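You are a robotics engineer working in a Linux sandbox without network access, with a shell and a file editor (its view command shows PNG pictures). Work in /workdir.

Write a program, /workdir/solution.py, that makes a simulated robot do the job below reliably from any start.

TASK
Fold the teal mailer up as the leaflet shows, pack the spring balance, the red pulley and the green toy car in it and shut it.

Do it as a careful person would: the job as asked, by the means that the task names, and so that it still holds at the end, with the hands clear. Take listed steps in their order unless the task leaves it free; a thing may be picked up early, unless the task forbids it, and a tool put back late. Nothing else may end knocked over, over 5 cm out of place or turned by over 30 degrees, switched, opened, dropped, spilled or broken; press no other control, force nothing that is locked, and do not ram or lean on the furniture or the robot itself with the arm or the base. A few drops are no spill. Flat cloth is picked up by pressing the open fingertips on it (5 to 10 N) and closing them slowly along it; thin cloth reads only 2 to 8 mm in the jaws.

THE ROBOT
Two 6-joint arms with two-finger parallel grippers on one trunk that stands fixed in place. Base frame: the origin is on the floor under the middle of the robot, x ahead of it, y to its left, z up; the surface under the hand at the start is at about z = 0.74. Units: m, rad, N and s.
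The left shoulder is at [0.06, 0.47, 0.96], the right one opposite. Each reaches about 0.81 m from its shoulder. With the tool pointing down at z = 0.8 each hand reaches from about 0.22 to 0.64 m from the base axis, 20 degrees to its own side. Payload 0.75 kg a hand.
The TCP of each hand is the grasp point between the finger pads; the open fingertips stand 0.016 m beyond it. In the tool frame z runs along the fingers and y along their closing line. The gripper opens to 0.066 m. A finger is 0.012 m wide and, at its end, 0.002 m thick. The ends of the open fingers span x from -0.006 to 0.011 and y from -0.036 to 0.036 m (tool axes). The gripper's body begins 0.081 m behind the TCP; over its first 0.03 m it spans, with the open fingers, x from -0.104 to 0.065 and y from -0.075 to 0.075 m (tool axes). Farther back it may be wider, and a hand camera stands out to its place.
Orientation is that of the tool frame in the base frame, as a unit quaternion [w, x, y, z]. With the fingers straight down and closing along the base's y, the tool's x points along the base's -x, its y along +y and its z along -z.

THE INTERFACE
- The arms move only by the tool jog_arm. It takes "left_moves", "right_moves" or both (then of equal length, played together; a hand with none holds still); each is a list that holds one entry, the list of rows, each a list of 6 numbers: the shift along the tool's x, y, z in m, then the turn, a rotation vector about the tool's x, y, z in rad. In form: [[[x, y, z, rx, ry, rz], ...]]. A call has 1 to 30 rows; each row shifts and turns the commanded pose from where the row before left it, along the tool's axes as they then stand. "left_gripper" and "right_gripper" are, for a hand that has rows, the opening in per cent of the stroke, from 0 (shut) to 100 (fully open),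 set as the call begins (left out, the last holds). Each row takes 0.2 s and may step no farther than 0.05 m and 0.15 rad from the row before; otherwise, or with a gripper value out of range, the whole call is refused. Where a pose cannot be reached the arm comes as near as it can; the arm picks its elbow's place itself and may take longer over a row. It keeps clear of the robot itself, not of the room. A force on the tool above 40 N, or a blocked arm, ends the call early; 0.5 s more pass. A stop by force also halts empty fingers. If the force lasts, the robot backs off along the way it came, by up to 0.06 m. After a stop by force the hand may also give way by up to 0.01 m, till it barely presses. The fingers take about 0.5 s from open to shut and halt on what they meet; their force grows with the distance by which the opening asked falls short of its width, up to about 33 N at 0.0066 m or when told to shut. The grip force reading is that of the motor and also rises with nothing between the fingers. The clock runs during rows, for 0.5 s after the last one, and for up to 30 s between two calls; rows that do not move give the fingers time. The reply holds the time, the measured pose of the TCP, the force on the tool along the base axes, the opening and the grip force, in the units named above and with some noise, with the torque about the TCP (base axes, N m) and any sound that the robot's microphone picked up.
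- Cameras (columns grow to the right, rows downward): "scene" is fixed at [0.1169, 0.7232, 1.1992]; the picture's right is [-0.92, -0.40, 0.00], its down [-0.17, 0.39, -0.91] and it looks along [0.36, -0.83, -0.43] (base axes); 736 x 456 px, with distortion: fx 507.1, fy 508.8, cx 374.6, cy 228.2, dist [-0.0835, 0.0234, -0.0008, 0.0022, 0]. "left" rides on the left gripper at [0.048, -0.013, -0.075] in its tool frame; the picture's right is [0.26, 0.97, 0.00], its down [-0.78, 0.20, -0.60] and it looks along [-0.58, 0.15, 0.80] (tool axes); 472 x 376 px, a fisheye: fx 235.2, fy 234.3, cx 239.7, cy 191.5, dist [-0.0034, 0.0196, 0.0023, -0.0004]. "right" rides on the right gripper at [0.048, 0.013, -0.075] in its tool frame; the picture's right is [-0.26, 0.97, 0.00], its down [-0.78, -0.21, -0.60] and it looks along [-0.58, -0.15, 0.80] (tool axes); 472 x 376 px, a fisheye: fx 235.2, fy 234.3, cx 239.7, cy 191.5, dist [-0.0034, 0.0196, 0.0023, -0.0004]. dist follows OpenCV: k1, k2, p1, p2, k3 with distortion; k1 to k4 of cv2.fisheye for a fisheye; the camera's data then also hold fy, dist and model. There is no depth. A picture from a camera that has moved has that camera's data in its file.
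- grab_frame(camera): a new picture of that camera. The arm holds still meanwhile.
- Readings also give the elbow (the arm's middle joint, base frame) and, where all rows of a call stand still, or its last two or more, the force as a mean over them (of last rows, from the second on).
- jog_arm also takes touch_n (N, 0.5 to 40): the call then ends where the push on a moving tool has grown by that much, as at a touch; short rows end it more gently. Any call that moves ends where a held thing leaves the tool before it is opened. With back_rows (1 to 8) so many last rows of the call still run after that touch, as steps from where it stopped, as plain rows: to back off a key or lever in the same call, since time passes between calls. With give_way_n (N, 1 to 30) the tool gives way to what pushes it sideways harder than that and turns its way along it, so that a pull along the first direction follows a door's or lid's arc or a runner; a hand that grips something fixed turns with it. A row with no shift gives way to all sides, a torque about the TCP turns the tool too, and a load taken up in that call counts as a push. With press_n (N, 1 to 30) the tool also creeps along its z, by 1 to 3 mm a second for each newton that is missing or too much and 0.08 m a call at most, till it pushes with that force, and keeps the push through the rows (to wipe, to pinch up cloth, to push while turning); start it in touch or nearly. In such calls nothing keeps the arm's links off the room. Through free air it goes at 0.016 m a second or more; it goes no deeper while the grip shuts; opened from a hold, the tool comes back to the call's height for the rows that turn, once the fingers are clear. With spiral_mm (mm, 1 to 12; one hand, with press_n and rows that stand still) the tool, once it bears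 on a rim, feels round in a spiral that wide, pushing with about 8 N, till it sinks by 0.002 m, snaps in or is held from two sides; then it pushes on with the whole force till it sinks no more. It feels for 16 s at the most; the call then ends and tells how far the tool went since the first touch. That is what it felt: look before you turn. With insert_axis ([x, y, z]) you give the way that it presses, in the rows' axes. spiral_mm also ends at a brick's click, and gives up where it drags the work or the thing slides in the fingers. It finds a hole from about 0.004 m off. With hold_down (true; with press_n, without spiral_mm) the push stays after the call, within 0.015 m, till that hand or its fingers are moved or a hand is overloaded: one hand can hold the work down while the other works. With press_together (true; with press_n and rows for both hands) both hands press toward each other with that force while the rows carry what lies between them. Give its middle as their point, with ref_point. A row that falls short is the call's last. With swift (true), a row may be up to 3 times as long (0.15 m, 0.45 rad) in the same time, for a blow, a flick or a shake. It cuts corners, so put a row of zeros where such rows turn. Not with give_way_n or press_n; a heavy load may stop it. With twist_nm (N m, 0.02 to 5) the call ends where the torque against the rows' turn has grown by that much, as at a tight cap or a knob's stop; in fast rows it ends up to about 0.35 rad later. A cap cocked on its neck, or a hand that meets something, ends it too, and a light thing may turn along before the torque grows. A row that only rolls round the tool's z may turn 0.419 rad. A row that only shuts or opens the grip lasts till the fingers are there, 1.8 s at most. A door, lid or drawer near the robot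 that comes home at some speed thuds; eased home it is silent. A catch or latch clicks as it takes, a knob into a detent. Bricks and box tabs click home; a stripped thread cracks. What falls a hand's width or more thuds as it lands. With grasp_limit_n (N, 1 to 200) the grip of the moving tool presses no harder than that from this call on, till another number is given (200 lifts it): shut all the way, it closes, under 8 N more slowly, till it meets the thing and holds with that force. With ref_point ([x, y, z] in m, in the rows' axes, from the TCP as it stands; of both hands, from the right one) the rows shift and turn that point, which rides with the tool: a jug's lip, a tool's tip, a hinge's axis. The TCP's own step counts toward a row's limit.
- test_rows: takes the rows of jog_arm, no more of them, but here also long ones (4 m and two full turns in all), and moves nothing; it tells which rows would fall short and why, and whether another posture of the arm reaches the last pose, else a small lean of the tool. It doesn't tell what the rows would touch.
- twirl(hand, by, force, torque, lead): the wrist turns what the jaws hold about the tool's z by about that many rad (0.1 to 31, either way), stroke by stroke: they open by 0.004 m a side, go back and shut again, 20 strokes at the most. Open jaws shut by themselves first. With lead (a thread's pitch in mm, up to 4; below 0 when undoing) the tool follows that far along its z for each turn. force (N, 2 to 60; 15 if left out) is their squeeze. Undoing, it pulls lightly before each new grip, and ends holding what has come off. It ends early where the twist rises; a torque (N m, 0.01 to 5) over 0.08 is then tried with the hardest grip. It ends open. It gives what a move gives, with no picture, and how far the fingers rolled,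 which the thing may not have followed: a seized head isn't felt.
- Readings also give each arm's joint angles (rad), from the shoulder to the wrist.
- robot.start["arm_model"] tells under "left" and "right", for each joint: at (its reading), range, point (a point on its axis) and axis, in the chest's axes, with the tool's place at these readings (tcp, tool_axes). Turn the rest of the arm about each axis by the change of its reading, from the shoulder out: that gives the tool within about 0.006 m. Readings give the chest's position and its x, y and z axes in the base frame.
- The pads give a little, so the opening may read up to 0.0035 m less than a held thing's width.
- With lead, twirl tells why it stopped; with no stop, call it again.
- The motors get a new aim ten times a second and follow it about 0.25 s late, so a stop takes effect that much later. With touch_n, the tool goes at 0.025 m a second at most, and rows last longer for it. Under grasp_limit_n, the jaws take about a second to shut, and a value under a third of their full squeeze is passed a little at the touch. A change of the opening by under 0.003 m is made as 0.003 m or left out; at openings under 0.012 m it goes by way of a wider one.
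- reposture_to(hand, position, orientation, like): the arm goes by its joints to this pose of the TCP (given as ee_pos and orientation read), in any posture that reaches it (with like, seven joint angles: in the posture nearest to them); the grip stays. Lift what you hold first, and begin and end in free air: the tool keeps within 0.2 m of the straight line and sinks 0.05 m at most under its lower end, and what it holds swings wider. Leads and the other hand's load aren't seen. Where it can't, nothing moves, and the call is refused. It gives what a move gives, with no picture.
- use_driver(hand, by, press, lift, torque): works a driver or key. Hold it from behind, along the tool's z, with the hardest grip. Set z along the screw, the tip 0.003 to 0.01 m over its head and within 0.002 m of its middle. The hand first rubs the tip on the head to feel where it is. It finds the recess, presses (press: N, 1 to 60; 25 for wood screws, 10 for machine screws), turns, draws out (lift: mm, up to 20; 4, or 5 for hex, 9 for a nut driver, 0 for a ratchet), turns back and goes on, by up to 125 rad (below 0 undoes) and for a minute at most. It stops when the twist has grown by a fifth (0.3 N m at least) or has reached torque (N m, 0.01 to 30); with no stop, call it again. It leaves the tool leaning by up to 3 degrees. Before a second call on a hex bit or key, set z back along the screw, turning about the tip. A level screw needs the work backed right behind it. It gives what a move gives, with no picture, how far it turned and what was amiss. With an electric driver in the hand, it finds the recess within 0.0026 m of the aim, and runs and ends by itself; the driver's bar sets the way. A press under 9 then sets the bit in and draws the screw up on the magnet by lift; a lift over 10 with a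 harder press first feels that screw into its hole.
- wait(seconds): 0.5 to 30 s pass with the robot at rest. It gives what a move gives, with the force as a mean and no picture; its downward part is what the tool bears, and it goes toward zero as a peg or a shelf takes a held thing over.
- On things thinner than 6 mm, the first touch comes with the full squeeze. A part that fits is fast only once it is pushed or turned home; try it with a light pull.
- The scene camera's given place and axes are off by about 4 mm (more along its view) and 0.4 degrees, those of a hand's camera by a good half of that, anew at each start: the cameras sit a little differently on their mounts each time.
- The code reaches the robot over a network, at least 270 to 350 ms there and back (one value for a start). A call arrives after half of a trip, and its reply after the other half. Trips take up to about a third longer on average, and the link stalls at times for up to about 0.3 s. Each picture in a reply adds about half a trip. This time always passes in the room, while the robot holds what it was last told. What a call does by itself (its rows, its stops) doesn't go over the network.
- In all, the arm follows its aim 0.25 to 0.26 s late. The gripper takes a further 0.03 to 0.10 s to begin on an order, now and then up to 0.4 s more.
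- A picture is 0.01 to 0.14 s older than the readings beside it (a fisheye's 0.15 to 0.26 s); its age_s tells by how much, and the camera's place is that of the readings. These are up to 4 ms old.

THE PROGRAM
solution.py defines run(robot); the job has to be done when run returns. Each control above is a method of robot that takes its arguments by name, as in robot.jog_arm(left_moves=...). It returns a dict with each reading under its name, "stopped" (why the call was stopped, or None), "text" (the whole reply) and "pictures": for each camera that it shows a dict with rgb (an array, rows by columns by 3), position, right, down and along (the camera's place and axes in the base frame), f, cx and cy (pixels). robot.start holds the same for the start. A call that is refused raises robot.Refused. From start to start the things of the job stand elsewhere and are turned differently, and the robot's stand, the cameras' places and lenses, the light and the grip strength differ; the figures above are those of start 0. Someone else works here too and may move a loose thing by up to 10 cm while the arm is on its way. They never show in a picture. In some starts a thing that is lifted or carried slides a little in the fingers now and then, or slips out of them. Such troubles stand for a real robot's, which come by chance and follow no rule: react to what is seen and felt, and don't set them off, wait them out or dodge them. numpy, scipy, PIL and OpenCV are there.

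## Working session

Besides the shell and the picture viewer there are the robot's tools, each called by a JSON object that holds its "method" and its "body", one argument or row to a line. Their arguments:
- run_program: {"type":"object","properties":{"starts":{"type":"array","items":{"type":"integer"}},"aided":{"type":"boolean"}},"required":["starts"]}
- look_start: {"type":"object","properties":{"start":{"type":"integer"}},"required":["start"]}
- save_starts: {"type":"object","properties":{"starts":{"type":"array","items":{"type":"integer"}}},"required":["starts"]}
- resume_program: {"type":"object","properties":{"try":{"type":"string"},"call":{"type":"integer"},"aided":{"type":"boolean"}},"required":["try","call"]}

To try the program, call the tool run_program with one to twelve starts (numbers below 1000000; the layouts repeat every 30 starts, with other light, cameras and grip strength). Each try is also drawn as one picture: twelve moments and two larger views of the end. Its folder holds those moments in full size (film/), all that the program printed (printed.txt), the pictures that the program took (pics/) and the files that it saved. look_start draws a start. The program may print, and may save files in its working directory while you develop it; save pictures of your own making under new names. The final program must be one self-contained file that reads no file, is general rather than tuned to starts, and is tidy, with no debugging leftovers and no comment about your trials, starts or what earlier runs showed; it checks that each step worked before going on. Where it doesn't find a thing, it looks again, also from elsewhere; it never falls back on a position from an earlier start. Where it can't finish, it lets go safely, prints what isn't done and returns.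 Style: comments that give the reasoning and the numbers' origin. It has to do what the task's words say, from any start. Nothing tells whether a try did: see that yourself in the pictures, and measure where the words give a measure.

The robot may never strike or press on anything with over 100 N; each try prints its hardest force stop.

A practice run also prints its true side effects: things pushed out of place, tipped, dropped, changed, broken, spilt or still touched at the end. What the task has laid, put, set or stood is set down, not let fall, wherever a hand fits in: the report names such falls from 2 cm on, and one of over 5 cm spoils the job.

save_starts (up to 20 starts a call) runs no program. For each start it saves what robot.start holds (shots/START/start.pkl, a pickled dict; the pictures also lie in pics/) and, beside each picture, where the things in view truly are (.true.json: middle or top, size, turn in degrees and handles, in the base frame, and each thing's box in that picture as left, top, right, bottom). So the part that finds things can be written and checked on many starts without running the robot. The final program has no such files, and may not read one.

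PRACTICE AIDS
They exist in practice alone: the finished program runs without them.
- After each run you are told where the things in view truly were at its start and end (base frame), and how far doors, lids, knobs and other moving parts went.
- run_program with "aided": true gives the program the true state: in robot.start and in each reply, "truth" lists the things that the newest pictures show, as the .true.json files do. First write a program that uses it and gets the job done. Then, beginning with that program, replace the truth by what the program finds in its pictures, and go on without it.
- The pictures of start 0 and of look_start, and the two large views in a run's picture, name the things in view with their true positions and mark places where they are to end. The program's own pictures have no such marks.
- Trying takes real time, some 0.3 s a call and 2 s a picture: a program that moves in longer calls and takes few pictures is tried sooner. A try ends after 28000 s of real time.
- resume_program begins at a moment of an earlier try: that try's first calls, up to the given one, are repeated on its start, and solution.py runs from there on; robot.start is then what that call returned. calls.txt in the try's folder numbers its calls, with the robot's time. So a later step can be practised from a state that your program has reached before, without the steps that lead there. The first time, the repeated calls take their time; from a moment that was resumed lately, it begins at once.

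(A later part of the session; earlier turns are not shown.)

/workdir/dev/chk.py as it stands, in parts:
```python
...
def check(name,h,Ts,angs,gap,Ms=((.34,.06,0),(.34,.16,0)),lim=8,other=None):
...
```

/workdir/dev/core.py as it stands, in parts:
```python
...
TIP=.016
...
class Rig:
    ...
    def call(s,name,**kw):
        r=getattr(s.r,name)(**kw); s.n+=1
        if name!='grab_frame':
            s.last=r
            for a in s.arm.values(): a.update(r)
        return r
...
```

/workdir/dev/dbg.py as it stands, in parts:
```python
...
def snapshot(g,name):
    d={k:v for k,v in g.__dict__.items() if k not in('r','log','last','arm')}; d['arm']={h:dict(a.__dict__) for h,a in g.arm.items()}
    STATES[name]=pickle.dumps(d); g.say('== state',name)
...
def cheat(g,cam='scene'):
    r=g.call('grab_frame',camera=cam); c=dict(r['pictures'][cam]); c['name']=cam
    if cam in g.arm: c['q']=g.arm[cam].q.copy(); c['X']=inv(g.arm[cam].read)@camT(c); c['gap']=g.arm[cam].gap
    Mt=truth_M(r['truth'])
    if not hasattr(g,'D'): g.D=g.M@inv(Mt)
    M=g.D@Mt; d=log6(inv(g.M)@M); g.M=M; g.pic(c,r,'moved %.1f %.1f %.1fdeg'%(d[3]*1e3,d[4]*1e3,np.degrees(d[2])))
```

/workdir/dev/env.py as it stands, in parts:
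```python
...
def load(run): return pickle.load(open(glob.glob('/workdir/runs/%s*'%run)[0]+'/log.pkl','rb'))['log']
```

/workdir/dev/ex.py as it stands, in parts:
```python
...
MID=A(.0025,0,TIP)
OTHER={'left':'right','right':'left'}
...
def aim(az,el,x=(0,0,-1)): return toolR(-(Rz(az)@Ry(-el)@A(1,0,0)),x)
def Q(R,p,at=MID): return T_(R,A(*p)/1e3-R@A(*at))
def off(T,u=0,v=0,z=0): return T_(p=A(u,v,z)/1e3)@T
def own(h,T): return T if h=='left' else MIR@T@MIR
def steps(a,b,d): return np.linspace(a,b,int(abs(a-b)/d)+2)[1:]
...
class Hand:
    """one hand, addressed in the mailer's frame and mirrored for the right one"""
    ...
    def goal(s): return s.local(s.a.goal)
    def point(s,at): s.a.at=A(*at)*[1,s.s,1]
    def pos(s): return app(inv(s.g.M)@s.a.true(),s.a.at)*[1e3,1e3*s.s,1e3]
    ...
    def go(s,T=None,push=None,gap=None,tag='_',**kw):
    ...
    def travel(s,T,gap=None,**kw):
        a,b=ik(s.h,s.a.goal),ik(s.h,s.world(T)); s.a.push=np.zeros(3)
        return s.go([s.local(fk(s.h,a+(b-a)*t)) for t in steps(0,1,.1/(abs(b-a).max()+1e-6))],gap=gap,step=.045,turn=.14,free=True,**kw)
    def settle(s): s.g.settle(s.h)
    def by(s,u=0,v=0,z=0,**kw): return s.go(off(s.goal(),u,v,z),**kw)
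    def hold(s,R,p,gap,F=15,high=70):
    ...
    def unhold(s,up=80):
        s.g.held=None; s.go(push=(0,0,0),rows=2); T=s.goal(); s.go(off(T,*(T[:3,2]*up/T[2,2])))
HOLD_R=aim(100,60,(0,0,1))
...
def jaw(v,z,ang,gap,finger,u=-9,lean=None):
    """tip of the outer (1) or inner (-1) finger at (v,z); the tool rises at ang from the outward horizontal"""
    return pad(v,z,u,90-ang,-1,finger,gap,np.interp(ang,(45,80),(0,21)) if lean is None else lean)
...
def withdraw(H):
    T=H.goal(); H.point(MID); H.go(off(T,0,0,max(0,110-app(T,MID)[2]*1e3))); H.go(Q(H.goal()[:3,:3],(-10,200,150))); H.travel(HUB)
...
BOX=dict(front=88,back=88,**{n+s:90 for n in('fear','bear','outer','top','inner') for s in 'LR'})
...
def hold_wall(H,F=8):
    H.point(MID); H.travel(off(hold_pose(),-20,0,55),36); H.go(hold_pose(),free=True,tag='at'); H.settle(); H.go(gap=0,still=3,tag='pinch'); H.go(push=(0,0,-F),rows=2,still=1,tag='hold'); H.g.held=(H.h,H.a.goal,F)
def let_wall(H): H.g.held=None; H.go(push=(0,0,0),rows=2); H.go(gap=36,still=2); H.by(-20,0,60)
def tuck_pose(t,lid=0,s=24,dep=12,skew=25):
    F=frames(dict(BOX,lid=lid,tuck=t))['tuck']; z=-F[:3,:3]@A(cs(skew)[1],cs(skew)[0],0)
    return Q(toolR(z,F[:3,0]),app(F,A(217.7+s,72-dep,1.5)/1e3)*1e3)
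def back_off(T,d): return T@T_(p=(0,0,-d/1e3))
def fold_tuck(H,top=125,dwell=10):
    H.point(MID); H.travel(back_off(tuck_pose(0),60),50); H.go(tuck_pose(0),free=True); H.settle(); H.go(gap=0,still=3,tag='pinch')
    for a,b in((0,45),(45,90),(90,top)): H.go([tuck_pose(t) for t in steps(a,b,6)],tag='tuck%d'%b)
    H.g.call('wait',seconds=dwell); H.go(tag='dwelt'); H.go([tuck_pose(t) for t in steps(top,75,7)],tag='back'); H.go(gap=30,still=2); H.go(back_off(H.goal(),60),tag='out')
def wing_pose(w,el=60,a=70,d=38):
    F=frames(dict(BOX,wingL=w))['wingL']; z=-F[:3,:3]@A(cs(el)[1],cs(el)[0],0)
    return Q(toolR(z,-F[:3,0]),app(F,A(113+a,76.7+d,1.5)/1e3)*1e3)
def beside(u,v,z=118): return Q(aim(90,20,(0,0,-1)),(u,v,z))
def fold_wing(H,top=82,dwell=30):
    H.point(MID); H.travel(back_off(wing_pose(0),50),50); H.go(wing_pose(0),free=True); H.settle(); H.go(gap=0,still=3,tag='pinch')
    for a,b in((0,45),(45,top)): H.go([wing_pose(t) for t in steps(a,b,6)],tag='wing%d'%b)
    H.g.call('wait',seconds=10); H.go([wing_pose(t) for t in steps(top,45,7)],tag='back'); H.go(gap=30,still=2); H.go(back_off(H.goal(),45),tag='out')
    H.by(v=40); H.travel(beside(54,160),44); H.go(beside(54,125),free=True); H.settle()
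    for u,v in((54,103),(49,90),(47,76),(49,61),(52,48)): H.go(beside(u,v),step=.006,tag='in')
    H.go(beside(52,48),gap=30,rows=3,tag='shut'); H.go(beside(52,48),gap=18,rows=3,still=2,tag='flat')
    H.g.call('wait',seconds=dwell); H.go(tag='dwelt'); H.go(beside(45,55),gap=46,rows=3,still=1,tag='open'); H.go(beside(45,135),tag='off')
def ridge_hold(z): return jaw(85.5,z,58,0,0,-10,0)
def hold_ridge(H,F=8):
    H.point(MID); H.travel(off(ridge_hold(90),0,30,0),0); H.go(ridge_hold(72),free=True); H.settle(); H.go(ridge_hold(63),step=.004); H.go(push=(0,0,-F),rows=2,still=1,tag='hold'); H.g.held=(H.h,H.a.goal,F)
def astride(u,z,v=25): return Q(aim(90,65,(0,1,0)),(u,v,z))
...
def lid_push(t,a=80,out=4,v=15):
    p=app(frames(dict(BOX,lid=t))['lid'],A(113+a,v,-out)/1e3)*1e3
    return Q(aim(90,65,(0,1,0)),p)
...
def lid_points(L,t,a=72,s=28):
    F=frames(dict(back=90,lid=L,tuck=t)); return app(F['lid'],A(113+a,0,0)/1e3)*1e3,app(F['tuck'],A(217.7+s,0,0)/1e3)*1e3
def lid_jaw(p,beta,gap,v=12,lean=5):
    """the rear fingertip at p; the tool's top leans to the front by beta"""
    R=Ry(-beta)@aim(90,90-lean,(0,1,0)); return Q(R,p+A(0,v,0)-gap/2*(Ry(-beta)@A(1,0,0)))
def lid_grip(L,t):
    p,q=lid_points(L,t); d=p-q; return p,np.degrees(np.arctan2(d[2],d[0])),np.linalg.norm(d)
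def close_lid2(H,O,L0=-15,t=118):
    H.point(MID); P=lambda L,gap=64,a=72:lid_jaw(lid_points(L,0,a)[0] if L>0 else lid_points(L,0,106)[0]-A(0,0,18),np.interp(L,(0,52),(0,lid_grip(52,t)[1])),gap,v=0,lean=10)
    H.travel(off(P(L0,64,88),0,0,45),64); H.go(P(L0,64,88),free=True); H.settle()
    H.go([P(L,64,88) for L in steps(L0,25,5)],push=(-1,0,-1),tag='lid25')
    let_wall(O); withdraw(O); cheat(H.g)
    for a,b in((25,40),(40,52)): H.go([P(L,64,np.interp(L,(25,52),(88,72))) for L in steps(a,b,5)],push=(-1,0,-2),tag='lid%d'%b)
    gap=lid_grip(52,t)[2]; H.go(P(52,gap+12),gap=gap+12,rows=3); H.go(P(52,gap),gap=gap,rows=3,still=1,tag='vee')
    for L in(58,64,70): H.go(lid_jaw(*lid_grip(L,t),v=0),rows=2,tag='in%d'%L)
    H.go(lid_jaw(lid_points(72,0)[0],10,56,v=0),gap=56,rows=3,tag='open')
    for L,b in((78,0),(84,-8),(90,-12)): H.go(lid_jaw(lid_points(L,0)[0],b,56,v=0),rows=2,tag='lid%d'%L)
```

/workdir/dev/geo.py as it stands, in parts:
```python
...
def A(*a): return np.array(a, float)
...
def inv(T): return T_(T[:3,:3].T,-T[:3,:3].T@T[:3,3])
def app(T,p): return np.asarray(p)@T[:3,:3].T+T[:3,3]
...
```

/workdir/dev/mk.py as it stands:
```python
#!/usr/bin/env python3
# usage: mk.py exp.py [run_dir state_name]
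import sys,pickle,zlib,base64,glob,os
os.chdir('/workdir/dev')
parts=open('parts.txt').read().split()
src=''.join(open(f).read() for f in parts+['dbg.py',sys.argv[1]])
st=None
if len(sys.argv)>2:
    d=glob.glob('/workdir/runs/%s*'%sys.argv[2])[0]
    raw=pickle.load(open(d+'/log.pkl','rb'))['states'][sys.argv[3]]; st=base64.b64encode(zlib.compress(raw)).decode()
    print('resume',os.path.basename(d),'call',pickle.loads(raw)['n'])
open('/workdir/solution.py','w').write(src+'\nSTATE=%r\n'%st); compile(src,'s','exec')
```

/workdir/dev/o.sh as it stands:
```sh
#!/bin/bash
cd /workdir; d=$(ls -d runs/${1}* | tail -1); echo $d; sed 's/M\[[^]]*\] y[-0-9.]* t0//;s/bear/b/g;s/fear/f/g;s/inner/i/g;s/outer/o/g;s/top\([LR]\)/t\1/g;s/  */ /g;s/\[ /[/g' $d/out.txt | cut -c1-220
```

```bash
cd /workdir/dev && python3 - <<'E'
s=open('ex.py').read()
s=s.replace("let_wall(O); withdraw(O); cheat(H.g)\n    for a,b in((25,40)","for a,b in((25,40)")
s=s.replace("def ridge_hold(z): return jaw(85.5,z,58,0,0,-10,0)","def ridge_hold(z): return jaw(85,z,48,0,0,-10,0)")
s=s.replace("H.travel(off(P(L0,64,88),0,0,45),64)","H.travel(off(P(L0,64,88),-4,0,45),64)")
s=s.replace("    H.go(lid_jaw(lid_points(72,0)[0],10,56,v=0),gap=56,rows=3,tag='open')\n    for L,b in((78,0),(84,-8),(90,-12)): H.go(lid_jaw(lid_points(L,0)[0],b,56,v=0),rows=2,tag='lid%d'%L)","    O.unhold(); withdraw(O)\n    H.go(lid_jaw(lid_points(72,0)[0],10,56,v=0),gap=56,rows=3,tag='open')\n    for L,b in((78,0),(84,-8),(90,-12)): H.go(lid_jaw(lid_points(L,0)[0],b,56,v=0),rows=2,tag='lid%d'%L)")
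s=s.replace("H.go(off(T,*(T[:3,2]*up/T[2,2])))","XX")
open('ex.py','w').write(s)
E
cat > e2.py <<'E'
VERB=True
def main(g):
    L,R=Hand(g,'left'),Hand(g,'right')
    hold_ridge(R,18); close_lid2(L,R,-5); snapshot(g,'down'); cheat(g)
    for F in(3,6,10): L.go(push=(0,0,-F),rows=2,still=1,tag='press%d'%F)
    g.call('wait',seconds=30); L.go(tag='dwelt')
    L.go(push=(0,0,0),rows=2); L.by(z=6,step=.003,tag='up');  L.by(z=6,step=.003,tag='up'); L.by(z=100,step=.01,tag='up'); cheat(g)
E
python3 mk.py e2.py 044 wings
```

```text
resume 044_start23 call 466
```

{"method": "resume_program", "body": {
  "try": "runs/044_start23",
  "call": 466,
  "aided": true
}}

```text
start 23: the program ran to its end; ended at 1199 s after 38 calls; force stops 0; side effects: none; picture: runs/048_start23/film.png
truly, at the start (base frame, m): teal mailer middle [0.343, 0.072, 0.741], turned -95.0 degrees; spring balance middle [0.44, -0.339, 0.77], turned 4.0 degrees; teal mailer inside top [0.347, 0.071, 0.743], turned -95.0 degrees; red pulley middle [0.433, -0.269, 0.77], turned 4.0 degrees; green toy car middle [0.442, -0.409, 0.774], turned 4.0 degrees; green car rear left wheel middle [0.419, -0.4, 0.768], turned to 0.0 degrees (shut 0.0, open 360.0); goods board middle [0.437, -0.339, 0.754], turned 4.0 degrees; green car front left wheel middle [0.465, -0.397, 0.768], turned to 0.0 degrees (shut 0.0, open 360.0); teal mailer back wall middle [0.426, 0.064, 0.741], turned to -0.0 degrees (shut 90.0, open 0.0); teal mailer right outer wall middle [0.332, -0.046, 0.741], turned to -0.0 degrees (shut 90.0, open 0.0); teal mailer right back ear middle [0.415, -0.044, 0.741], turned to 0.0 degrees (shut 90.0, open 0.0); teal mailer front wall middle [0.26, 0.079, 0.741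], turned to 0.0 degrees (shut 90.0, open 0.0); teal mailer right wall top middle [0.329, -0.079, 0.741], turned to 0.0 degrees (shut 90.0, open 0.0); teal mailer right front ear middle [0.251, -0.029, 0.741], turned to -0.0 degrees (shut 90.0, open 0.0); teal mailer right inner wall middle [0.326, -0.111, 0.741], turned to 0.0 degrees (shut 90.0, open 0.0); teal mailer lid middle [0.508, 0.056, 0.741], turned to -0.0 degrees (shut 90.0, open 0.0)
truly, at the end (base frame, m): teal mailer middle [0.333, 0.077, 0.741], turned -97.0 degrees; spring balance middle [0.44, -0.339, 0.77], turned 4.0 degrees; teal mailer inside top [0.337, 0.076, 0.743], turned -97.0 degrees; red pulley middle [0.433, -0.269, 0.77], turned 4.0 degrees; green toy car middle [0.442, -0.409, 0.774], turned 4.0 degrees; teal mailer lid middle [0.338, 0.076, 0.821], turned to 65.5 degrees (shut 90.0, open 0.0); teal mailer tuck flap middle [0.286, 0.083, 0.816], turned to 104.5 degrees (shut 90.0, open 0.0); teal mailer right lid wing middle [0.319, 0.001, 0.802], turned to 90.0 degrees (shut 90.0, open 0.0); teal mailer left lid wing middle [0.339, 0.152, 0.802], turned to 93.1 degrees (shut 90.0, open 0.0); teal mailer right wall top middle [0.323, -0.008, 0.8], turned to 92.4 degrees (shut 90.0, open 0.0); teal mailer left wall top middle [0.344, 0.161, 0.801], turned to 86.7 degrees (shut 90.0, open 0.0); teal mailer front wall middle [0.28, 0.083, 0.771], turned to 89.5 degrees (shut 90.0, open 0.0); teal mailer right outer wall middle [0.322, -0.011, 0.771], turned to 89.5 degrees (shut 90.0, open 0.0); teal mailer right inner wall middle [0.323, -0.004, 0.771], turned to 86.9 degrees (shut 90.0, open 0.0); teal mailer right front ear middle [0.292, -0.004, 0.77], turned to 89.5 degrees (shut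 90.0, open 0.0); teal mailer right back ear middle [0.352, -0.012, 0.769], turned to 89.5 degrees (shut 90.0, open 0.0)
truly, parts that move: green car rear left wheel turns from 0 (shut) to 360 (open) degrees: 0 at the start, 0 to 0 on the way, 0 at the end; green car front left wheel turns from 0 (shut) to 360 (open) degrees: 0 at the start, 0 to 0 on the way, 0 at the end; teal mailer back wall turns from 90 (shut) to 0 (open) degrees: -0 at the start, -0 to 91.3 on the way, 91.3 at the end; teal mailer right outer wall turns from 90 (shut) to 0 (open) degrees: -0 at the start, -0 to 89.6 on the way, 89.5 at the end; teal mailer right back ear turns from 90 (shut) to 0 (open) degrees: 0 at the start, 0 to 89.5 on the way, 89.5 at the end; teal mailer front wall turns from 90 (shut) to 0 (open) degrees: 0 at the start, 0 to 89.6 on the way, 89.5 at the end; teal mailer right wall top turns from 90 (shut) to 0 (open) degrees: 0 at the start, 0 to 92.4 on the way, 92.4 at the end; teal mailer right front ear turns from 90 (shut) to 0 (open) degrees: -0 at the start, -0 to 89.5 on the way, 89.5 at the end
```

```bash
/workdir/dev/o.sh | sed 's/ b[LR]:[0-9-]*//g;s/ f[LR]:[0-9-]*//g;s/ [iot][LR]:[0-9-]*//g' | grep -v 'pinch\|wing45\|back [lr]\| out '
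```

```text
runs/048_start23
472 hold r at[-10.9 -86.8 63. ] e[-0.9 -1.8 -0. ] F[-2 -2 26] g0.0 M[.342, .074, .743] y-8.0 t1 back:89 front:90 tuck:104 wingL:93 wingR:90
477 lid25 l at[-10.9 -0.4 141.9] e[2.7 -0.4 4.8] F[6 -4 1] g64.2 back:91 front:90 lid:21 tuck:104 wingL:93 wingR:90
478 lid40 l at[-26.3 1.3 121.2] e[0.8 1.3 5.2] F[3 -4 1] g64.0 front:90 lid:36 tuck:104 wingL:93 wingR:90
479 lid52 l at[-33.2 0.6 97.5] e[-0.3 0.6 -0.6] F[1 -1 5] g63.8 front:90 lid:52 tuck:104 wingL:93 wingR:90
481 vee l at[-20.1 -0.5 101.3] e[-1.8 -0.5 -0.6] F[-2 2 2] g31.8 front:90 lid:53 tuck:122 wingL:93 wingR:90
482 in58 l at[-22.6 -0.9 94.2] e[-0.3 -0.9 0.2] F[1 -1 2] g32.6 front:90 lid:57 tuck:122 wingL:93 wingR:90
483 in64 l at[-27. -0.7 84.2] e[-1.7 -0.7 -1.7] F[2 -1 3] g32.6 front:90 lid:65 tuck:120 wingL:93 wingR:90
484 in70 l at[-29. -0.8 77.8] e[-1.5 -0.8 0.4] F[1 -1 4] g32.6 front:90 lid:70 tuck:120 wingL:93 wingR:90
490 open l at[-42.1 1.2 80.3] e[-0.6 1.2 1. ] F[-2 3 3] g55.7 front:90 lid:69 tuck:104 wingL:93 wingR:90
491 lid78 l at[-45. 0.3 78.1] e[-0.9 0.3 1.2] F[-2 2 2] g55.7 front:90 lid:75 tuck:104 wingL:93 wingR:90
492 lid84 l at[-46. -1. 73.3] e[-0.8 -1. -0.1] F[-4 4 1] g55.4 front:90 lid:82 tuck:103 wingL:93 wingR:90
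493 lid90 l at[-46.4 -1. 67.9] e[-1. -1. 0.] F[-3 4 3] g55.5 back:91 front:90 lid:89 tuck:103 wingL:93 wingR:90
493 == state down
494 pic scene moved -7.4 -0.0 0.7deg back:91 front:90 lid:89 tuck:103 wingL:93 wingR:90
495 press3 l at[-38.5 1.8 65.3] e[-0.5 1.2 -2.5] F[-2 -1 3] g55.4 back:91 front:90 lid:92 tuck:103 wingL:93 wingR:90
496 press6 l at[-39.2 3.1 65.2] e[-1.2 2.6 -2.6] F[-1 -1 6] g55.4 back:91 front:90 lid:92 tuck:103 wingL:93 wingR:90
497 press10 l at[-38.7 3.2 64.8] e[-0.7 2.7 -3. ] F[1 -3 13] g54.9 back:91 front:90 lid:92 tuck:103 wingL:93 wingR:90
499 dwelt l at[-38.7 3.4 65. ] e[-0.7 2.9 -2.8] F[-4 3 8] g55.0 back:91 front:90 lid:92 tuck:103 wingL:93 wingR:90
501 up l at[-36.5 -0.2 78.2] e[1.5 -0.7 4.3] F[2 -2 -1] g55.5 back:91 front:90 lid:80 tuck:103 wingL:93 wingR:90
502 up l at[-35.1 -0.5 84.6] e[2.9 -1. 4.8] F[2 -2 -2] g55.5 back:91 front:90 lid:74 tuck:103 wingL:93 wingR:90
503 up l at[-36.6 0.1 183.1] e[1.3 -0.4 3.3] F[1 0 -3] g55.5 back:91 front:90 lid:66 tuck:104 wingL:93 wingR:90
504 pic scene moved -1.3 1.4 0.0deg front:90 lid:66 tuck:104 wingL:93 wingR:90
```

```bash
cd /workdir/dev
python3 - <<'E'
s=open('ex.py').read()
s+='''
def swing_lid(H,L0=-10,top=72):
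    H.point(MID); P=lambda L,out=0:lid_push(L,85,np.interp(L,(-45,0,40,90),(25,7,3,1))+out,0)
    H.travel(off(P(L0,12),0,0,70),0); H.go(P(L0,12),free=True); H.settle()
    for a,b in((L0,30),(30,55),(55,top)): H.go([P(L) for L in steps(a,b,5)],push=(-1,0,-1),tag='lid%d'%b)
    H.go([P(L) for L in steps(top,25,8)],push=(0,0,0),tag='back'); H.by(30,0,50,tag='off')
def tuck_in(H,O,L0=33,t0=58,t=114):
    H.point(MID); V=lambda L,t:lid_jaw(*lid_grip(L,t),v=0,lean=10)
    T=V(L0,t0-8); H.travel(back_off(T,50),lid_grip(L0,t0-8)[2]); H.go(back_off(T,8),free=True); H.settle()
    for L,k in((L0+3,t0+3),(42,80),(47,98),(51,t),(58,t),(64,t),(70,t)): H.go(V(L,k),gap=lid_grip(L,k)[2],rows=3,tag='in%d'%L)
    H.go(lid_jaw(lid_points(72,0)[0],10,56,v=0),gap=56,rows=3,tag='open'); O.unhold(); withdraw(O)
    for L,b in((78,0),(84,-8),(90,-12)): H.go(lid_jaw(lid_points(L,0)[0],b,56,v=0),rows=2,tag='lid%d'%L)
'''
open('ex.py','w').write(s)
E
cat > a.py <<'E'
exec(open('/workdir/dev/chk.py').read())
exec(open('/workdir/dev/ex.py').read())
for h,n in(('left','L'),):
  Ms=((.345,.06,0),(.345,-.06,0))
  m=lambda Ts:[own(h,T) for T in Ts]
  ho=(own(OTHER[h],ridge_hold(63)),0)
  ws=[60,70,75,80]
  for el,a,d in((60,70,38),(52,68,40),(55,62,40)): check('wing el%d'%el,h,m([wing_pose(w,el,a,d) for w in ws]),[dict(BOX,tuck=58,**{'wing'+n:w}) for w in ws],3,Ms,12)
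  check('beside',h,m([beside(54,125),beside(52,48)]),[dict(BOX,tuck=58,**{'wing'+n:w}) for w in(44,137)],44,Ms,14)
  S=[-45,-20,0,30,55,72]
  check('swing',h,m([lid_push(L,85,np.interp(L,(-45,0,40,90),(25,7,3,1)),0) for L in S]),[dict(BOX,lid=a,tuck=58,wingL=92,wingR=92) for a in S],0,Ms,12,ho)
  for L,k in((33,50),(42,80),(51,114),(70,114)):
    print(lid_grip(L,k)[1:]); check('vee',h,m([lid_jaw(*lid_grip(L,k),v=0,lean=10)]),[dict(BOX,lid=L,tuck=k,wingL=92,wingR=92)],lid_grip(L,k)[2],Ms[:1],12,ho)
E
python3 a.py
```

```text
wing el60: tip+/wingL 0@0 fing+/wingL 1@0 tip-/wingL 0@1 fing-/wingL 1@0 fing-/tuck 3@3
   y0.06 elbow 1.96..2.07 q3 -0.6..-0.3 q4 0.46..0.67 roll 0.6..1.2
   y-0.06 elbow 1.47..1.64 q3 -0.5..-0.4 q4 0.66..0.90 roll 0.8..1.2
wing el52: tip+/wingL 0@0 fing+/wingL 1@2 tip-/wingL 0@1 fing-/wingL 1@1
   y0.06 elbow 2.05..2.19 q3 -0.9..-0.8 q4 0.29..0.61 roll 1.0..1.5
   y-0.06 elbow 1.57..1.77 q3 -0.7..-0.7 q4 0.50..0.82 roll 1.1..1.4
wing el55: tip+/wingL 0@0 fing+/wingL 1@0 tip-/wingL 0@1 fing-/wingL 1@0
   y0.06 elbow 2.03..2.15 q3 -0.8..-0.6 q4 0.33..0.61 roll 0.9..1.4
   y-0.06 elbow 1.54..1.73 q3 -0.7..-0.5 q4 0.54..0.83 roll 1.0..1.4
beside: tip-/wingL 0@1 fing-/wingL 6@1
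   y0.06 elbow 2.01..2.11 q3 1.6..1.7 q4 1.04..1.15 roll -2.6..-2.5
   y-0.06 elbow 1.72..1.91 q3 1.8..1.9 q4 0.85..0.97 roll -2.5..-2.4
swing: fing+/lid 5@0 fing+/tuck 5@0 tip-/lid 0@2 fing-/lid 0@0 fing-/tuck 0@0 rail/tuck 0@0 fish/tuck 0@0 wrist/tuck 0@0 tip+/lid 0@5 tip-/tuck 4@2 tip+/tuck 10@2
   y0.06 elbow 1.17..1.81 q3 0.4..0.5 q4 0.63..0.99 roll -1.1..-1.0
   y-0.06 unreachable
(np.float64(-34.021290574965505), np.float64(56.315777715542275))
vee: tip+/lid 0@0 fing+/lid 5@0 tip-/tuck 0@0 fing-/tuck 6@0
   y0.06 elbow 1.03..1.03 q3 0.5..0.5 q4 1.64..1.64 roll -0.8..-0.8
(np.float64(-11.569732198211208), np.float64(48.5214037097826))
vee: tip+/lid 0@0 fing+/lid 5@0 tip-/tuck 0@0 fing-/tuck 8@0
   y0.06 elbow 1.40..1.40 q3 0.3..0.3 q4 1.19..1.19 roll -0.8..-0.8
(np.float64(11.677456498984206), np.float64(35.79330666381846))
vee: tip+/lid 0@0 fing+/lid 3@0 tip-/tuck 2@0 fing-/tuck 8@0
   y0.06 elbow 1.68..1.68 q3 -0.1..-0.1 q4 0.77..0.77 roll -0.5..-0.5
(np.float64(30.677456498984228), np.float64(35.79330666381849))
vee: tip+/lid 0@0 fing+/lid 4@0 tip-/front 10@0 tip-/tuck 2@0 fing-/tuck 8@0
   y0.06 elbow 1.87..1.87 q3 -0.8..-0.8 q4 0.59..0.59 roll 0.2..0.2
```

```bash
cd /workdir/dev && python3 - <<'E'
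s=open('ex.py').read()
s=s.replace("def wing_pose(w,el=60,a=70,d=38):","def wing_pose(w,el=58,a=65,d=39):")
s=s.replace("def fold_wing(H,top=82,dwell=30):","def fold_wing(H,top=80,dwell=30):")
s=s.replace("H.g.call('wait',seconds=dwell); H.go(tag='dwelt'); H.go([tuck_pose(t) for t in steps(top,75,7)],tag='back')","H.go([tuck_pose(t) for t in steps(top,top*.55-3,7)],tag='back')")
open('ex.py','w').write(s)
E
cat > e2.py <<'E'
VERB=True
def main(g):
    L,R=Hand(g,'left'),Hand(g,'right')
    hold_wall(R,5); fold_tuck(L,110); L.by(z=60); fold_wing(L); withdraw(L); let_wall(R); withdraw(R); cheat(g); snapshot(g,'wingL')
    hold_wall(L,5); fold_wing(R); withdraw(R); let_wall(L); withdraw(L); cheat(g); snapshot(g,'wings')
    hold_ridge(R,18); swing_lid(L,-5); snapshot(g,'swung'); tuck_in(L,R,33,56); snapshot(g,'down'); cheat(g)
    for F in(3,6,10): L.go(push=(0,0,-F),rows=2,still=1,tag='press%d'%F)
    g.call('wait',seconds=30); L.go(tag='dwelt')
    L.go(push=(0,0,0),rows=2); L.by(z=6,step=.003,tag='up');  L.by(z=6,step=.003,tag='up'); L.by(z=100,step=.01,tag='up'); cheat(g); g.call('wait',seconds=30); cheat(g);  g.call('wait',seconds=30); cheat(g)
E
python3 mk.py e2.py 042 box
```

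```text
resume 042_start23 call 353
```

{"method": "resume_program", "body": {
  "try": "runs/042_start23",
  "call": 353,
  "aided": true
}}

```text
start 23: the program ran to its end; ended at 1219 s after 145 calls; force stops 0; side effects: kit box right roll is still touched; picture: runs/049_start23/film.png
truly, at the start (base frame, m): teal mailer middle [0.343, 0.072, 0.741], turned -95.0 degrees; spring balance middle [0.44, -0.339, 0.77], turned 4.0 degrees; teal mailer inside top [0.347, 0.071, 0.743], turned -95.0 degrees; red pulley middle [0.433, -0.269, 0.77], turned 4.0 degrees; green toy car middle [0.442, -0.409, 0.774], turned 4.0 degrees; green car rear left wheel middle [0.419, -0.4, 0.768], turned to 0.0 degrees (shut 0.0, open 360.0); goods board middle [0.437, -0.339, 0.754], turned 4.0 degrees; green car front left wheel middle [0.465, -0.397, 0.768], turned to 0.0 degrees (shut 0.0, open 360.0); teal mailer back wall middle [0.426, 0.064, 0.741], turned to -0.0 degrees (shut 90.0, open 0.0); teal mailer right outer wall middle [0.332, -0.046, 0.741], turned to -0.0 degrees (shut 90.0, open 0.0); teal mailer right back ear middle [0.415, -0.044, 0.741], turned to 0.0 degrees (shut 90.0, open 0.0); teal mailer front wall middle [0.26, 0.079, 0.741], turned to 0.0 degrees (shut 90.0, open 0.0); teal mailer right wall top middle [0.329, -0.079, 0.741], turned to 0.0 degrees (shut 90.0, open 0.0); teal mailer right front ear middle [0.251, -0.029, 0.741], turned to -0.0 degrees (shut 90.0, open 0.0); teal mailer right inner wall middle [0.326, -0.111, 0.741], turned to 0.0 degrees (shut 90.0, open 0.0); teal mailer lid middle [0.508, 0.056, 0.741], turned to -0.0 degrees (shut 90.0, open 0.0)
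truly, at the end (base frame, m): teal mailer middle [0.319, -0.088, 0.793], turned -99.0 degrees; spring balance middle [0.44, -0.339, 0.77], turned 4.0 degrees; red pulley middle [0.433, -0.269, 0.77], turned 4.0 degrees; green toy car middle [0.442, -0.409, 0.774], turned 4.0 degrees; teal mailer right wall top middle [0.313, -0.123, 0.89], turned to 85.1 degrees (shut 90.0, open 0.0); teal mailer right lid wing middle [0.318, -0.102, 0.905], turned to 92.3 degrees (shut 90.0, open 0.0); teal mailer right outer wall middle [0.31, -0.142, 0.868], turned to 89.8 degrees (shut 90.0, open 0.0); teal mailer right inner wall middle [0.311, -0.136, 0.865], turned to 94.1 degrees (shut 90.0, open 0.0); teal mailer right front ear middle [0.281, -0.136, 0.865], turned to 89.5 degrees (shut 90.0, open 0.0); teal mailer right back ear middle [0.34, -0.145, 0.865], turned to 89.5 degrees (shut 90.0, open 0.0); teal mailer tuck flap middle [0.289, -0.005, 0.902], turned to 54.7 degrees (shut 90.0, open 0.0); teal mailer lid middle [0.345, -0.035, 0.873], turned to 41.2 degrees (shut 90.0, open 0.0); teal mailer front wall middle [0.268, -0.063, 0.816], turned to 90.5 degrees (shut 90.0, open 0.0); teal mailer back wall middle [0.374, -0.079, 0.817], turned to 90.6 degrees (shut 90.0, open 0.0); teal mailer left lid wing middle [0.338, 0.021, 0.817], turned to 92.8 degrees (shut 90.0, open 0.0); teal mailer left wall top middle [0.335, 0.014, 0.791], turned to 86.7 degrees (shut 90.0, open 0.0)
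truly, parts that move: green car rear left wheel turns from 0 (shut) to 360 (open) degrees: 0 at the start, 0 to 0 on the way, 0 at the end; green car front left wheel turns from 0 (shut) to 360 (open) degrees: 0 at the start, 0 to 0 on the way, 0 at the end; teal mailer back wall turns from 90 (shut) to 0 (open) degrees: -0 at the start, -0 to 91.3 on the way, 90.6 at the end; teal mailer right outer wall turns from 90 (shut) to 0 (open) degrees: -0 at the start, -0 to 90.4 on the way, 89.8 at the end; teal mailer right back ear turns from 90 (shut) to 0 (open) degrees: 0 at the start, 0 to 90 on the way, 89.5 at the end; teal mailer front wall turns from 90 (shut) to 0 (open) degrees: 0 at the start, 0 to 91.3 on the way, 90.5 at the end; teal mailer right wall top turns from 90 (shut) to 0 (open) degrees: 0 at the start, 0 to 95.1 on the way, 85.1 at the end; teal mailer right front ear turns from 90 (shut) to 0 (open) degrees: -0 at the start, -0 to 90 on the way, 89.5 at the end
```

```bash
/workdir/dev/o.sh | sed 's/ b[LR]:[0-9-]*//g;s/ f[LR]:[0-9-]*//g;s/ [iot][LR]:[0-9-]*//g' | grep -v 'pinch\|wing45\| out \| in [lr]\|shut\|open\|hold\|at [lr]'
```

```text
runs/049_start23
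365 tuck45 l at[40.1 58.2 186.6] e[-3.2 -1.8 4. ] F[-1 -1 6] g2.1 back:89 front:89 tuck:40
366 tuck90 l at[32.4 58.5 168. ] e[-3.4 -1.5 2.1] F[-3 3 3] g1.9 front:89 tuck:87
367 tuck110 l at[34.6 58.5 158.6] e[-2.3 -1.5 1. ] F[-4 1 5] g1.9 front:89 tuck:107
368 back l at[37.5 58.4 181.6] e[-2.4 -1.6 2.9] F[0 -1 0] g1.9 back:89 front:89 tuck:56
378 wing80 l at[20.2 82.6 130.2] e[0.2 -0.8 3.4] F[-3 4 1] g1.9 front:90 tuck:55 wingL:79
380 back l at[30.1 103.4 129.8] e[-0.6 -0.9 3.4] F[-5 3 5] g1.9 front:90 tuck:55 wingL:45
396 dwelt l at[52.9 48.1 119.1] e[0.9 0.1 1.1] F[-3 2 0] g16.3 front:90 lid:-2 tuck:54 wingL:156
398 off l at[44.6 135.9 118.1] e[-0.4 0.9 0.1] F[5 -2 -3] g46.2 back:90 front:90 wingL:93
408 pic scene moved 0.8 2.1 -0.4deg wingL:93
408 == state wingL
420 wing80 r at[16.8 -82.9 127.6] e[-3.1 0.5 0.8] F[-2 -6 0] g1.9 front:90 tuck:54 wingL:93 wingR:79
422 back r at[28.3 -102.9 127.5] e[-2.5 1.3 1.1] F[1 4 -1] g1.9 front:90 wingL:93 wingR:45
438 dwelt r at[50.7 -48.3 118.9] e[-1.3 -0.3 0.9] F[1 1 -5] g16.3 M[.345, .076, .743] y-7.0 t1 front:90 tuck:54 wingL:93 wingR:154
440 off r at[44.6 -135.2 119.9] e[-0.4 -0.2 1.9] F[3 3 -4] g46.4 back:89 front:90 wingL:93 wingR:92
451 pic scene moved -0.0 0.3 -1.8deg wingL:93 wingR:92
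451 == state wings
459 lid30 l at[21.3 -0.7 142.1] e[0.3 -0.7 4. ] F[6 -4 0] g0.0 M[.343, .074, .743] y-8.0 t1 back:91 front:90 lid:23 tuck:54 wingL:93 wingR:92
460 lid55 l at[-7.9 -0.3 120.4] e[1.6 -0.3 5.7] F[6 -4 0] g0.0 M[.343, .074, .742] y-8.0 t1 front:90 lid:47 tuck:54 wingL:93 wingR:92
461 lid72 l at[-22.7 -1.6 95.2] e[0.1 -1.6 2.6] F[3 -2 3] g0.0 front:90 lid:68 tuck:54 wingL:93 wingR:92
462 back l at[26.6 0.1 142. ] e[-1.7 0.1 0.9] F[-4 3 -1] g0.0 M[.343, .074, .742] y-8.0 t1 back:91 front:90 lid:34 tuck:54 wingL:93 wingR:92
463 off l at[57.8 0.5 190.7] e[-0.6 0.5 -0.4] F[-4 4 -2] g0.0 M[.343, .074, .742] y-8.0 t1 back:91 front:90 lid:34 tuck:54 wingL:93 wingR:92
463 == state swung
468 in36 l at[-11.4 -0.5 134.9] e[-0.1 -0.5 3. ] F[6 -5 -1] g53.4 M[.343, .074, .742] y-8.0 t1 back:91 front:90 lid:36 tuck:54 wingL:93 wingR:92
469 in42 l at[-19.4 -1.8 122.9] e[-2.6 -1.8 3. ] F[3 -4 1] g49.0 M[.343, .074, .742] y-8.0 t1 front:90 lid:45 tuck:68 wingL:93 wingR:92
470 in47 l at[-23.4 -2.4 113.2] e[-4.7 -2.4 2.9] F[2 -4 1] g42.6 M[.343, .074, .742] y-8.0 t1 front:90 lid:52 tuck:86 wingL:93 wingR:92
471 in51 l at[-24.5 -2.2 106.2] e[-5.9 -2.2 2.9] F[-1 -3 1] g36.2 front:90 lid:56 tuck:98 wingL:93 wingR:92
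472 in58 l at[-28.6 -2.3 98.2] e[-5.4 -2.3 4. ] F[0 -4 1] g35.8 front:90 lid:62 tuck:98 wingL:93 wingR:92
473 in64 l at[-29.7 -4.7 92.7] e[-3.4 -4.7 6.7] F[-6 4 17] g37.9 front:91 lid:63 tuck:98 wingL:93 wingR:92
474 in70 l at[-31.1 -7.4 91.6] e[-2.6 -7.4 14.2] F[-12 8 28] g39.0 front:91 lid:63 tuck:99 wingL:93 wingR:92
481 lid78 l at[-42. 2. 77.6] e[2.1 2. 0.7] F[-3 4 2] g57.0 M[.318, -.09, .793] y-1.0 t35 lid:41 wingL:93 wingR:92
482 lid84 l at[-43.3 1.6 73.6] e[1.9 1.6 0.2] F[-3 3 1] g57.0 M[.318, -.09, .793] y-1.0 t36 lid:41 wingL:93 wingR:92
483 lid90 l at[-44.9 0.8 67.2] e[0.5 0.8 -0.6] F[-5 4 1] g57.0 M[.318, -.089, .793] y-9.0 t36 lid:41 wingL:93 wingR:92
483 == state down
484 pic scene moved -2.8 -165.7 -1.1deg M[.318, -.089, .793] y-9.0 t36 front:91 lid:41 wingL:93 wingR:92
485 press3 l at[-46.9 168.3 63.6] e[-1.1 3.4 -4.2] F[1 0 1] g57.0 M[.318, -.089, .793] y-9.0 t36 front:91 lid:41 wingL:93 wingR:92
486 press6 l at[-47.7 169.4 60.5] e[-1.9 4.5 -7.3] F[0 1 1] g57.0 M[.318, -.089, .793] y-9.0 t36 front:91 lid:41 wingL:93 wingR:92
487 press10 l at[-50.1 171.9 57.2] e[-4.3 7. -10.6] F[-1 0 1] g57.0 M[.318, -.089, .793] y-9.0 t36 front:91 lid:41 wingL:93 wingR:92
489 dwelt l at[-46.7 169.8 59.6] e[-0.9 4.9 -8.2] F[0 -2 -2] g57.0 M[.319, -.089, .793] y-9.0 t36 front:91 lid:41 wingL:93 wingR:92
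491 up l at[-45.1 163.7 74.7] e[0.7 -1.2 0.9] F[1 -1 -3] g57.0 M[.319, -.089, .793] y-9.0 t36 lid:41 tuck:55 wingL:93 wingR:92
492 up l at[-44.5 165.4 80.9] e[1.4 0.6 1.1] F[0 -1 -3] g57.0 M[.319, -.089, .793] y-9.0 t36 lid:41 tuck:55 wingL:93 wingR:92
493 up l at[-45.4 165.2 180.9] e[0.5 0.3 1. ] F[1 -1 -3] g57.0 M[.319, -.089, .793] y-9.0 t36 back:91 front:91 lid:41 tuck:55 wingL:93 wingR:92
494 pic scene moved 0.8 5.1 0.1deg M[.319, -.089, .793] y-9.0 t36 back:91 front:91 lid:41 tuck:55 wingL:93 wingR:92
496 pic scene moved -0.0 0.2 0.0deg M[.319, -.088, .793] y-9.0 t36 back:91 front:90 lid:41 tuck:55 wingL:93 wingR:92
498 pic scene moved 0.0 0.0 0.0deg M[.319, -.088, .793] y-9.0 t35 back:91 front:90 lid:41 tuck:55 wingL:93 wingR:92
```

View /workdir/runs/049_start23/film.png

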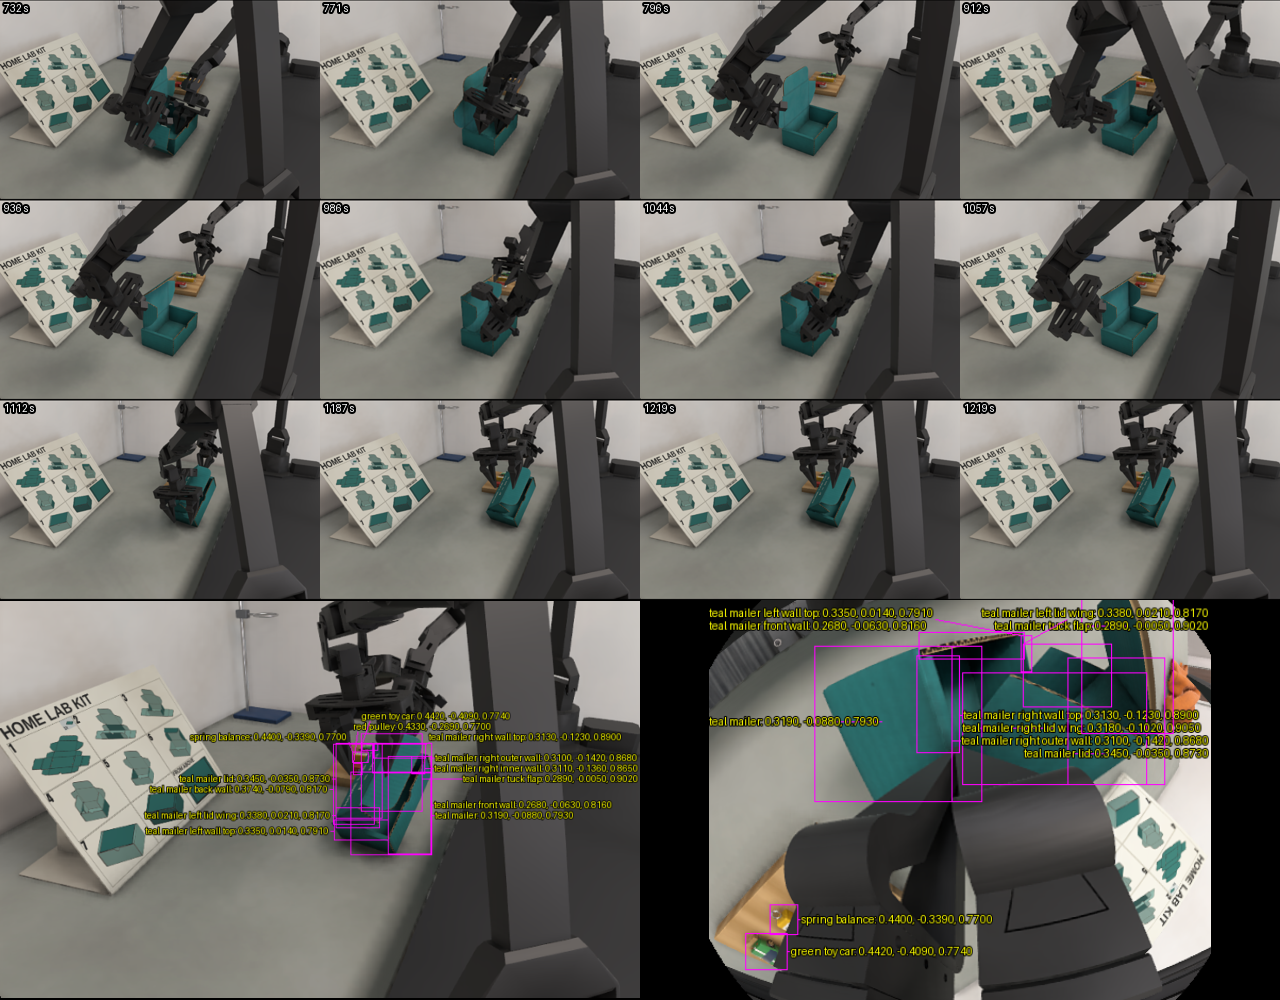

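```bash
cd /workdir/dev && cat > b.py <<'E'
exec(open('/workdir/dev/env.py').read())
for run in('049',):
  for e in load(run):
    if 'arms' in e and e['n'] in(455,456,457,463,472,473,474,475,476,477,478,479):
        t={x['name']:x for x in e['truth']}; m=t.get('teal mailer')
        print(run,e['n'],e['tag'],m and (m['centre'],m['yaw'],m['tilt']),[(k[12:],v['now']) for k,v in t.items() if k.endswith(('right wall top','right inner wall'))],app(inv(e['M'])@e['arms']['right']['true'],[.0025,0,.016])*1e3,e['arms']['right']['force'],e['arms']['right']['gap'])
E
python3 b.py
```

```text
049 455 hold ([0.344, 0.074, 0.743], -98.0, 1) [('right wall top', 92.7), ('right inner wall', 86.9)] [ -8.34 -84.72  62.79] [ 2.4  1.8 19.3] 0.0
049 456 _ ([0.343, 0.074, 0.743], -98.0, 1) [('right wall top', 92.7), ('right inner wall', 86.9)] [ -8.43 -84.83  62.8 ] [ 1.6  1.4 21.2] 0.0
049 457 _ ([0.343, 0.074, 0.743], -98.0, 1) [('right wall top', 92.8), ('right inner wall', 86.9)] [ -8.53 -84.84  62.8 ] [ 1.5  1.7 21.4] 0.0
049 463 off ([0.343, 0.074, 0.742], -98.0, 1) [('right wall top', 92.8), ('right inner wall', 86.9)] [ -8.98 -84.72  62.87] [ 1.   1.1 21.2] 0.0
049 472 in58 ([0.344, 0.073, 0.741], -98.0, 0) [('right wall top', 92.9), ('right inner wall', 86.9)] [ -8.84 -84.99  62.88] [ 2.   1.8 20.6] 0.0
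049 473 in64 ([0.344, 0.073, 0.741], -99.0, 0) [('right wall top', 92.9), ('right inner wall', 86.9)] [ -8.62 -85.06  62.79] [ 1.6  2.6 21. ] 0.0
049 474 in70 ([0.344, 0.072, 0.741], -99.0, 0) [('right wall top', 92.9), ('right inner wall', 86.9)] [ -8.2  -85.1   62.78] [ 1.   1.1 20.6] 0.0
049 475 open ([0.345, 0.072, 0.741], -99.0, 0) [('right wall top', 95.1), ('right inner wall', 85.3)] [ -8.66 -85.3   62.25] [ 1.4  1.  20.1] 0.0
049 476 _ ([0.345, 0.073, 0.742], -99.0, 1) [('right wall top', 95.0), ('right inner wall', 85.4)] [ -8.29 -83.79  63.96] [-0.8 -2.2 -2.5] 0.0
049 477 _ ([0.325, -0.038, 0.785], -100.0, 29) [('right wall top', 86.7), ('right inner wall', 92.6)] [ -11.85 -157.71  139.33] [ 2.5  4.2 -3.5] 0.0
049 478 _ ([0.325, -0.039, 0.785], -99.0, 30) [('right wall top', 86.4), ('right inner wall', 92.9)] [ -11.3  -158.52  140.1 ] [-0.6 -0.8 -4.2] 0.0
049 479 _ ([0.322, -0.079, 0.796], -99.0, 28) [('right wall top', 85.1), ('right inner wall', 94.2)] [  -8.54 -201.25  149.44] [ 3.3  3.  -2.7] 0.0
```

```bash
cd /workdir/dev
python3 - <<'E'
s=open('ex.py').read()
s=s.replace("def ridge_hold(z): return jaw(85,z,48,0,0,-10,0)","def ridge_hold(z): return Q(aim(90,45,(0,0,1)),(-10,84.5,z),A(-.003,0,TIP))")
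s=s.replace("def hold_ridge(H,F=8):\n    H.point(MID);","def hold_ridge(H,F=8):\n    H.point((-.003,0,TIP));")
s=s.replace("s.g.held=None; s.go(push=(0,0,0),rows=2); T=s.goal()","s.g.held=None; s.go(push=(0,0,0),rows=2); s.go(gap=12,still=2); T=s.goal()")
s=s.replace("    def by(s,u=0","""    def error(s): return s.pos()-app(inv(s.g.M)@s.a.goal,s.a.at)*[1e3,1e3*s.s,1e3]
    def load(s): return s.g.M[:3,:3].T@s.a.push*[1,s.s,1]
    def insist(s,tol=1.2,tries=3,k=(.3,.3,.6),tag='_'):
        for _ in range(tries):
            e=s.error()
            if abs(e).max()<tol: break
            s.go(push=s.load()-np.clip(e*k,-2,2),rows=1,still=1,tag=tag)
    def by(s,u=0""")
i=s.index("def tuck_in")
s=s[:i]+'''def tuck_in(H,O,L0=33,t0=58,t=118):
    H.point(MID); V=lambda L,t:lid_jaw(*lid_grip(L,t),v=0,lean=12)
    T=V(L0,t0-8); H.travel(back_off(T,50),lid_grip(L0,t0-8)[2]); H.go(back_off(T,8),free=True); H.settle()
    for L,k in((L0+2,t0+3),(39,80),(43,100),(47,t)): H.go(V(L,k),gap=lid_grip(L,k)[2],push=((k-t0)/(t-t0)*2,0,-.5),rows=3,tag='in%d'%L)
    H.insist(tag='insist')
    for L in(53,58,64,70): H.go(V(L,t),rows=2,tag='in%d'%L)
    H.go(lid_jaw(lid_points(72,0)[0],10,56,v=0),gap=56,push=(0,0,-1),rows=3,tag='open'); O.unhold(); withdraw(O)
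    for L,b in((78,0),(84,-8),(90,-12)): H.go(lid_jaw(lid_points(L,0)[0],b,56,v=0),rows=2,tag='lid%d'%L)
'''
open('ex.py','w').write(s)
E
cat > a.py <<'E'
exec(open('/workdir/dev/chk.py').read())
exec(open('/workdir/dev/ex.py').read())
for h,n in(('left','L'),):
  Ms=((.345,.06,0),(.345,-.06,0))
  m=lambda Ts:[own(h,T) for T in Ts]
  ho=(own(OTHER[h],ridge_hold(63)),0)
  S=[0,30,55,72]
  check('swing',h,m([lid_push(L,85,np.interp(L,(-45,0,40,90),(25,7,3,1)),0) for L in S]),[dict(BOX,lid=a,tuck=58,wingL=92,wingR=92) for a in S],0,Ms,12,ho)
  check('hold',h,m([ridge_hold(63) for L in S]),[dict(BOX,lid=a,tuck=58,wingL=92,wingR=92) for a in S],0,Ms,12)
  for L,k in((33,50),(42,80),(51,114),(70,114)):
    check('vee',h,m([lid_jaw(*lid_grip(L,k),v=0,lean=12)]),[dict(BOX,lid=L,tuck=k,wingL=92,wingR=92)],lid_grip(L,k)[2],Ms[:1],12,ho)
  check('open',h,m([lid_jaw(lid_points(72,0)[0],10,56,v=0)]),[dict(BOX,lid=72,tuck=100,wingL=92,wingR=92)],56,Ms[:1],12,ho)
E
python3 a.py
```

```text
swing: tip+/lid 0@3 tip+/tuck 10@0 fing+/lid 7@0 fing+/tuck 8@0 tip-/lid 0@0 tip-/tuck 4@0 fing-/lid 0@0 fing-/tuck 0@0
   y0.06 elbow 1.44..1.81 q3 0.4..0.5 q4 0.63..0.93 roll -1.0..-1.0
   y-0.06 elbow 0.81..1.29 q3 0.3..0.3 q4 0.80..1.14 roll -0.8..-0.7
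hold: tip+/outerL 3@0 tip+/topL 1@0 tip+/innerL 3@0 fing+/outerL 10@0 fing+/topL 10@0 tip-/outerL 3@0 tip-/topL 1@0 tip-/innerL 3@0 fing-/outerL 10@0 fing-/topL 10@0 tip+/wingL 0@2 fing+/wingL 4@3 tip-/wingL 0@2 fing-/wingL 4@3 tip+/lid 6@3 fing+/lid 6@3 tip-/lid 4@3 fing-/lid 6@3
   y0.06 elbow 2.20..2.20 q3 1.5..1.5 q4 0.64..0.64 roll 0.8..0.8
   y-0.06 elbow 1.88..1.88 q3 1.4..1.4 q4 0.51..0.51 roll 1.2..1.2
vee: tip+/lid 0@0 fing+/lid 5@0 tip-/tuck 0@0 fing-/tuck 6@0
   y0.06 elbow 1.08..1.08 q3 0.6..0.6 q4 1.60..1.60 roll -0.8..-0.8
vee: tip+/lid 0@0 fing+/lid 4@0 tip-/tuck 0@0 fing-/tuck 7@0
   y0.06 elbow 1.44..1.44 q3 0.3..0.3 q4 1.15..1.15 roll -0.8..-0.8
vee: tip+/lid 0@0 fing+/lid 3@0 tip-/tuck 2@0 fing-/tuck 8@0
   y0.06 elbow 1.72..1.72 q3 -0.1..-0.1 q4 0.73..0.73 roll -0.5..-0.5
vee: tip+/lid 0@0 fing+/lid 3@0 tip-/front 10@0 tip-/tuck 2@0 fing-/tuck 8@0
   y0.06 elbow 1.90..1.90 q3 -0.8..-0.8 q4 0.54..0.54 roll 0.2..0.2
open: tip+/lid 0@0 fing+/lid 7@0
   y0.06 elbow 1.66..1.66 q3 -0.2..-0.2 q4 0.83..0.83 roll -0.4..-0.4
```

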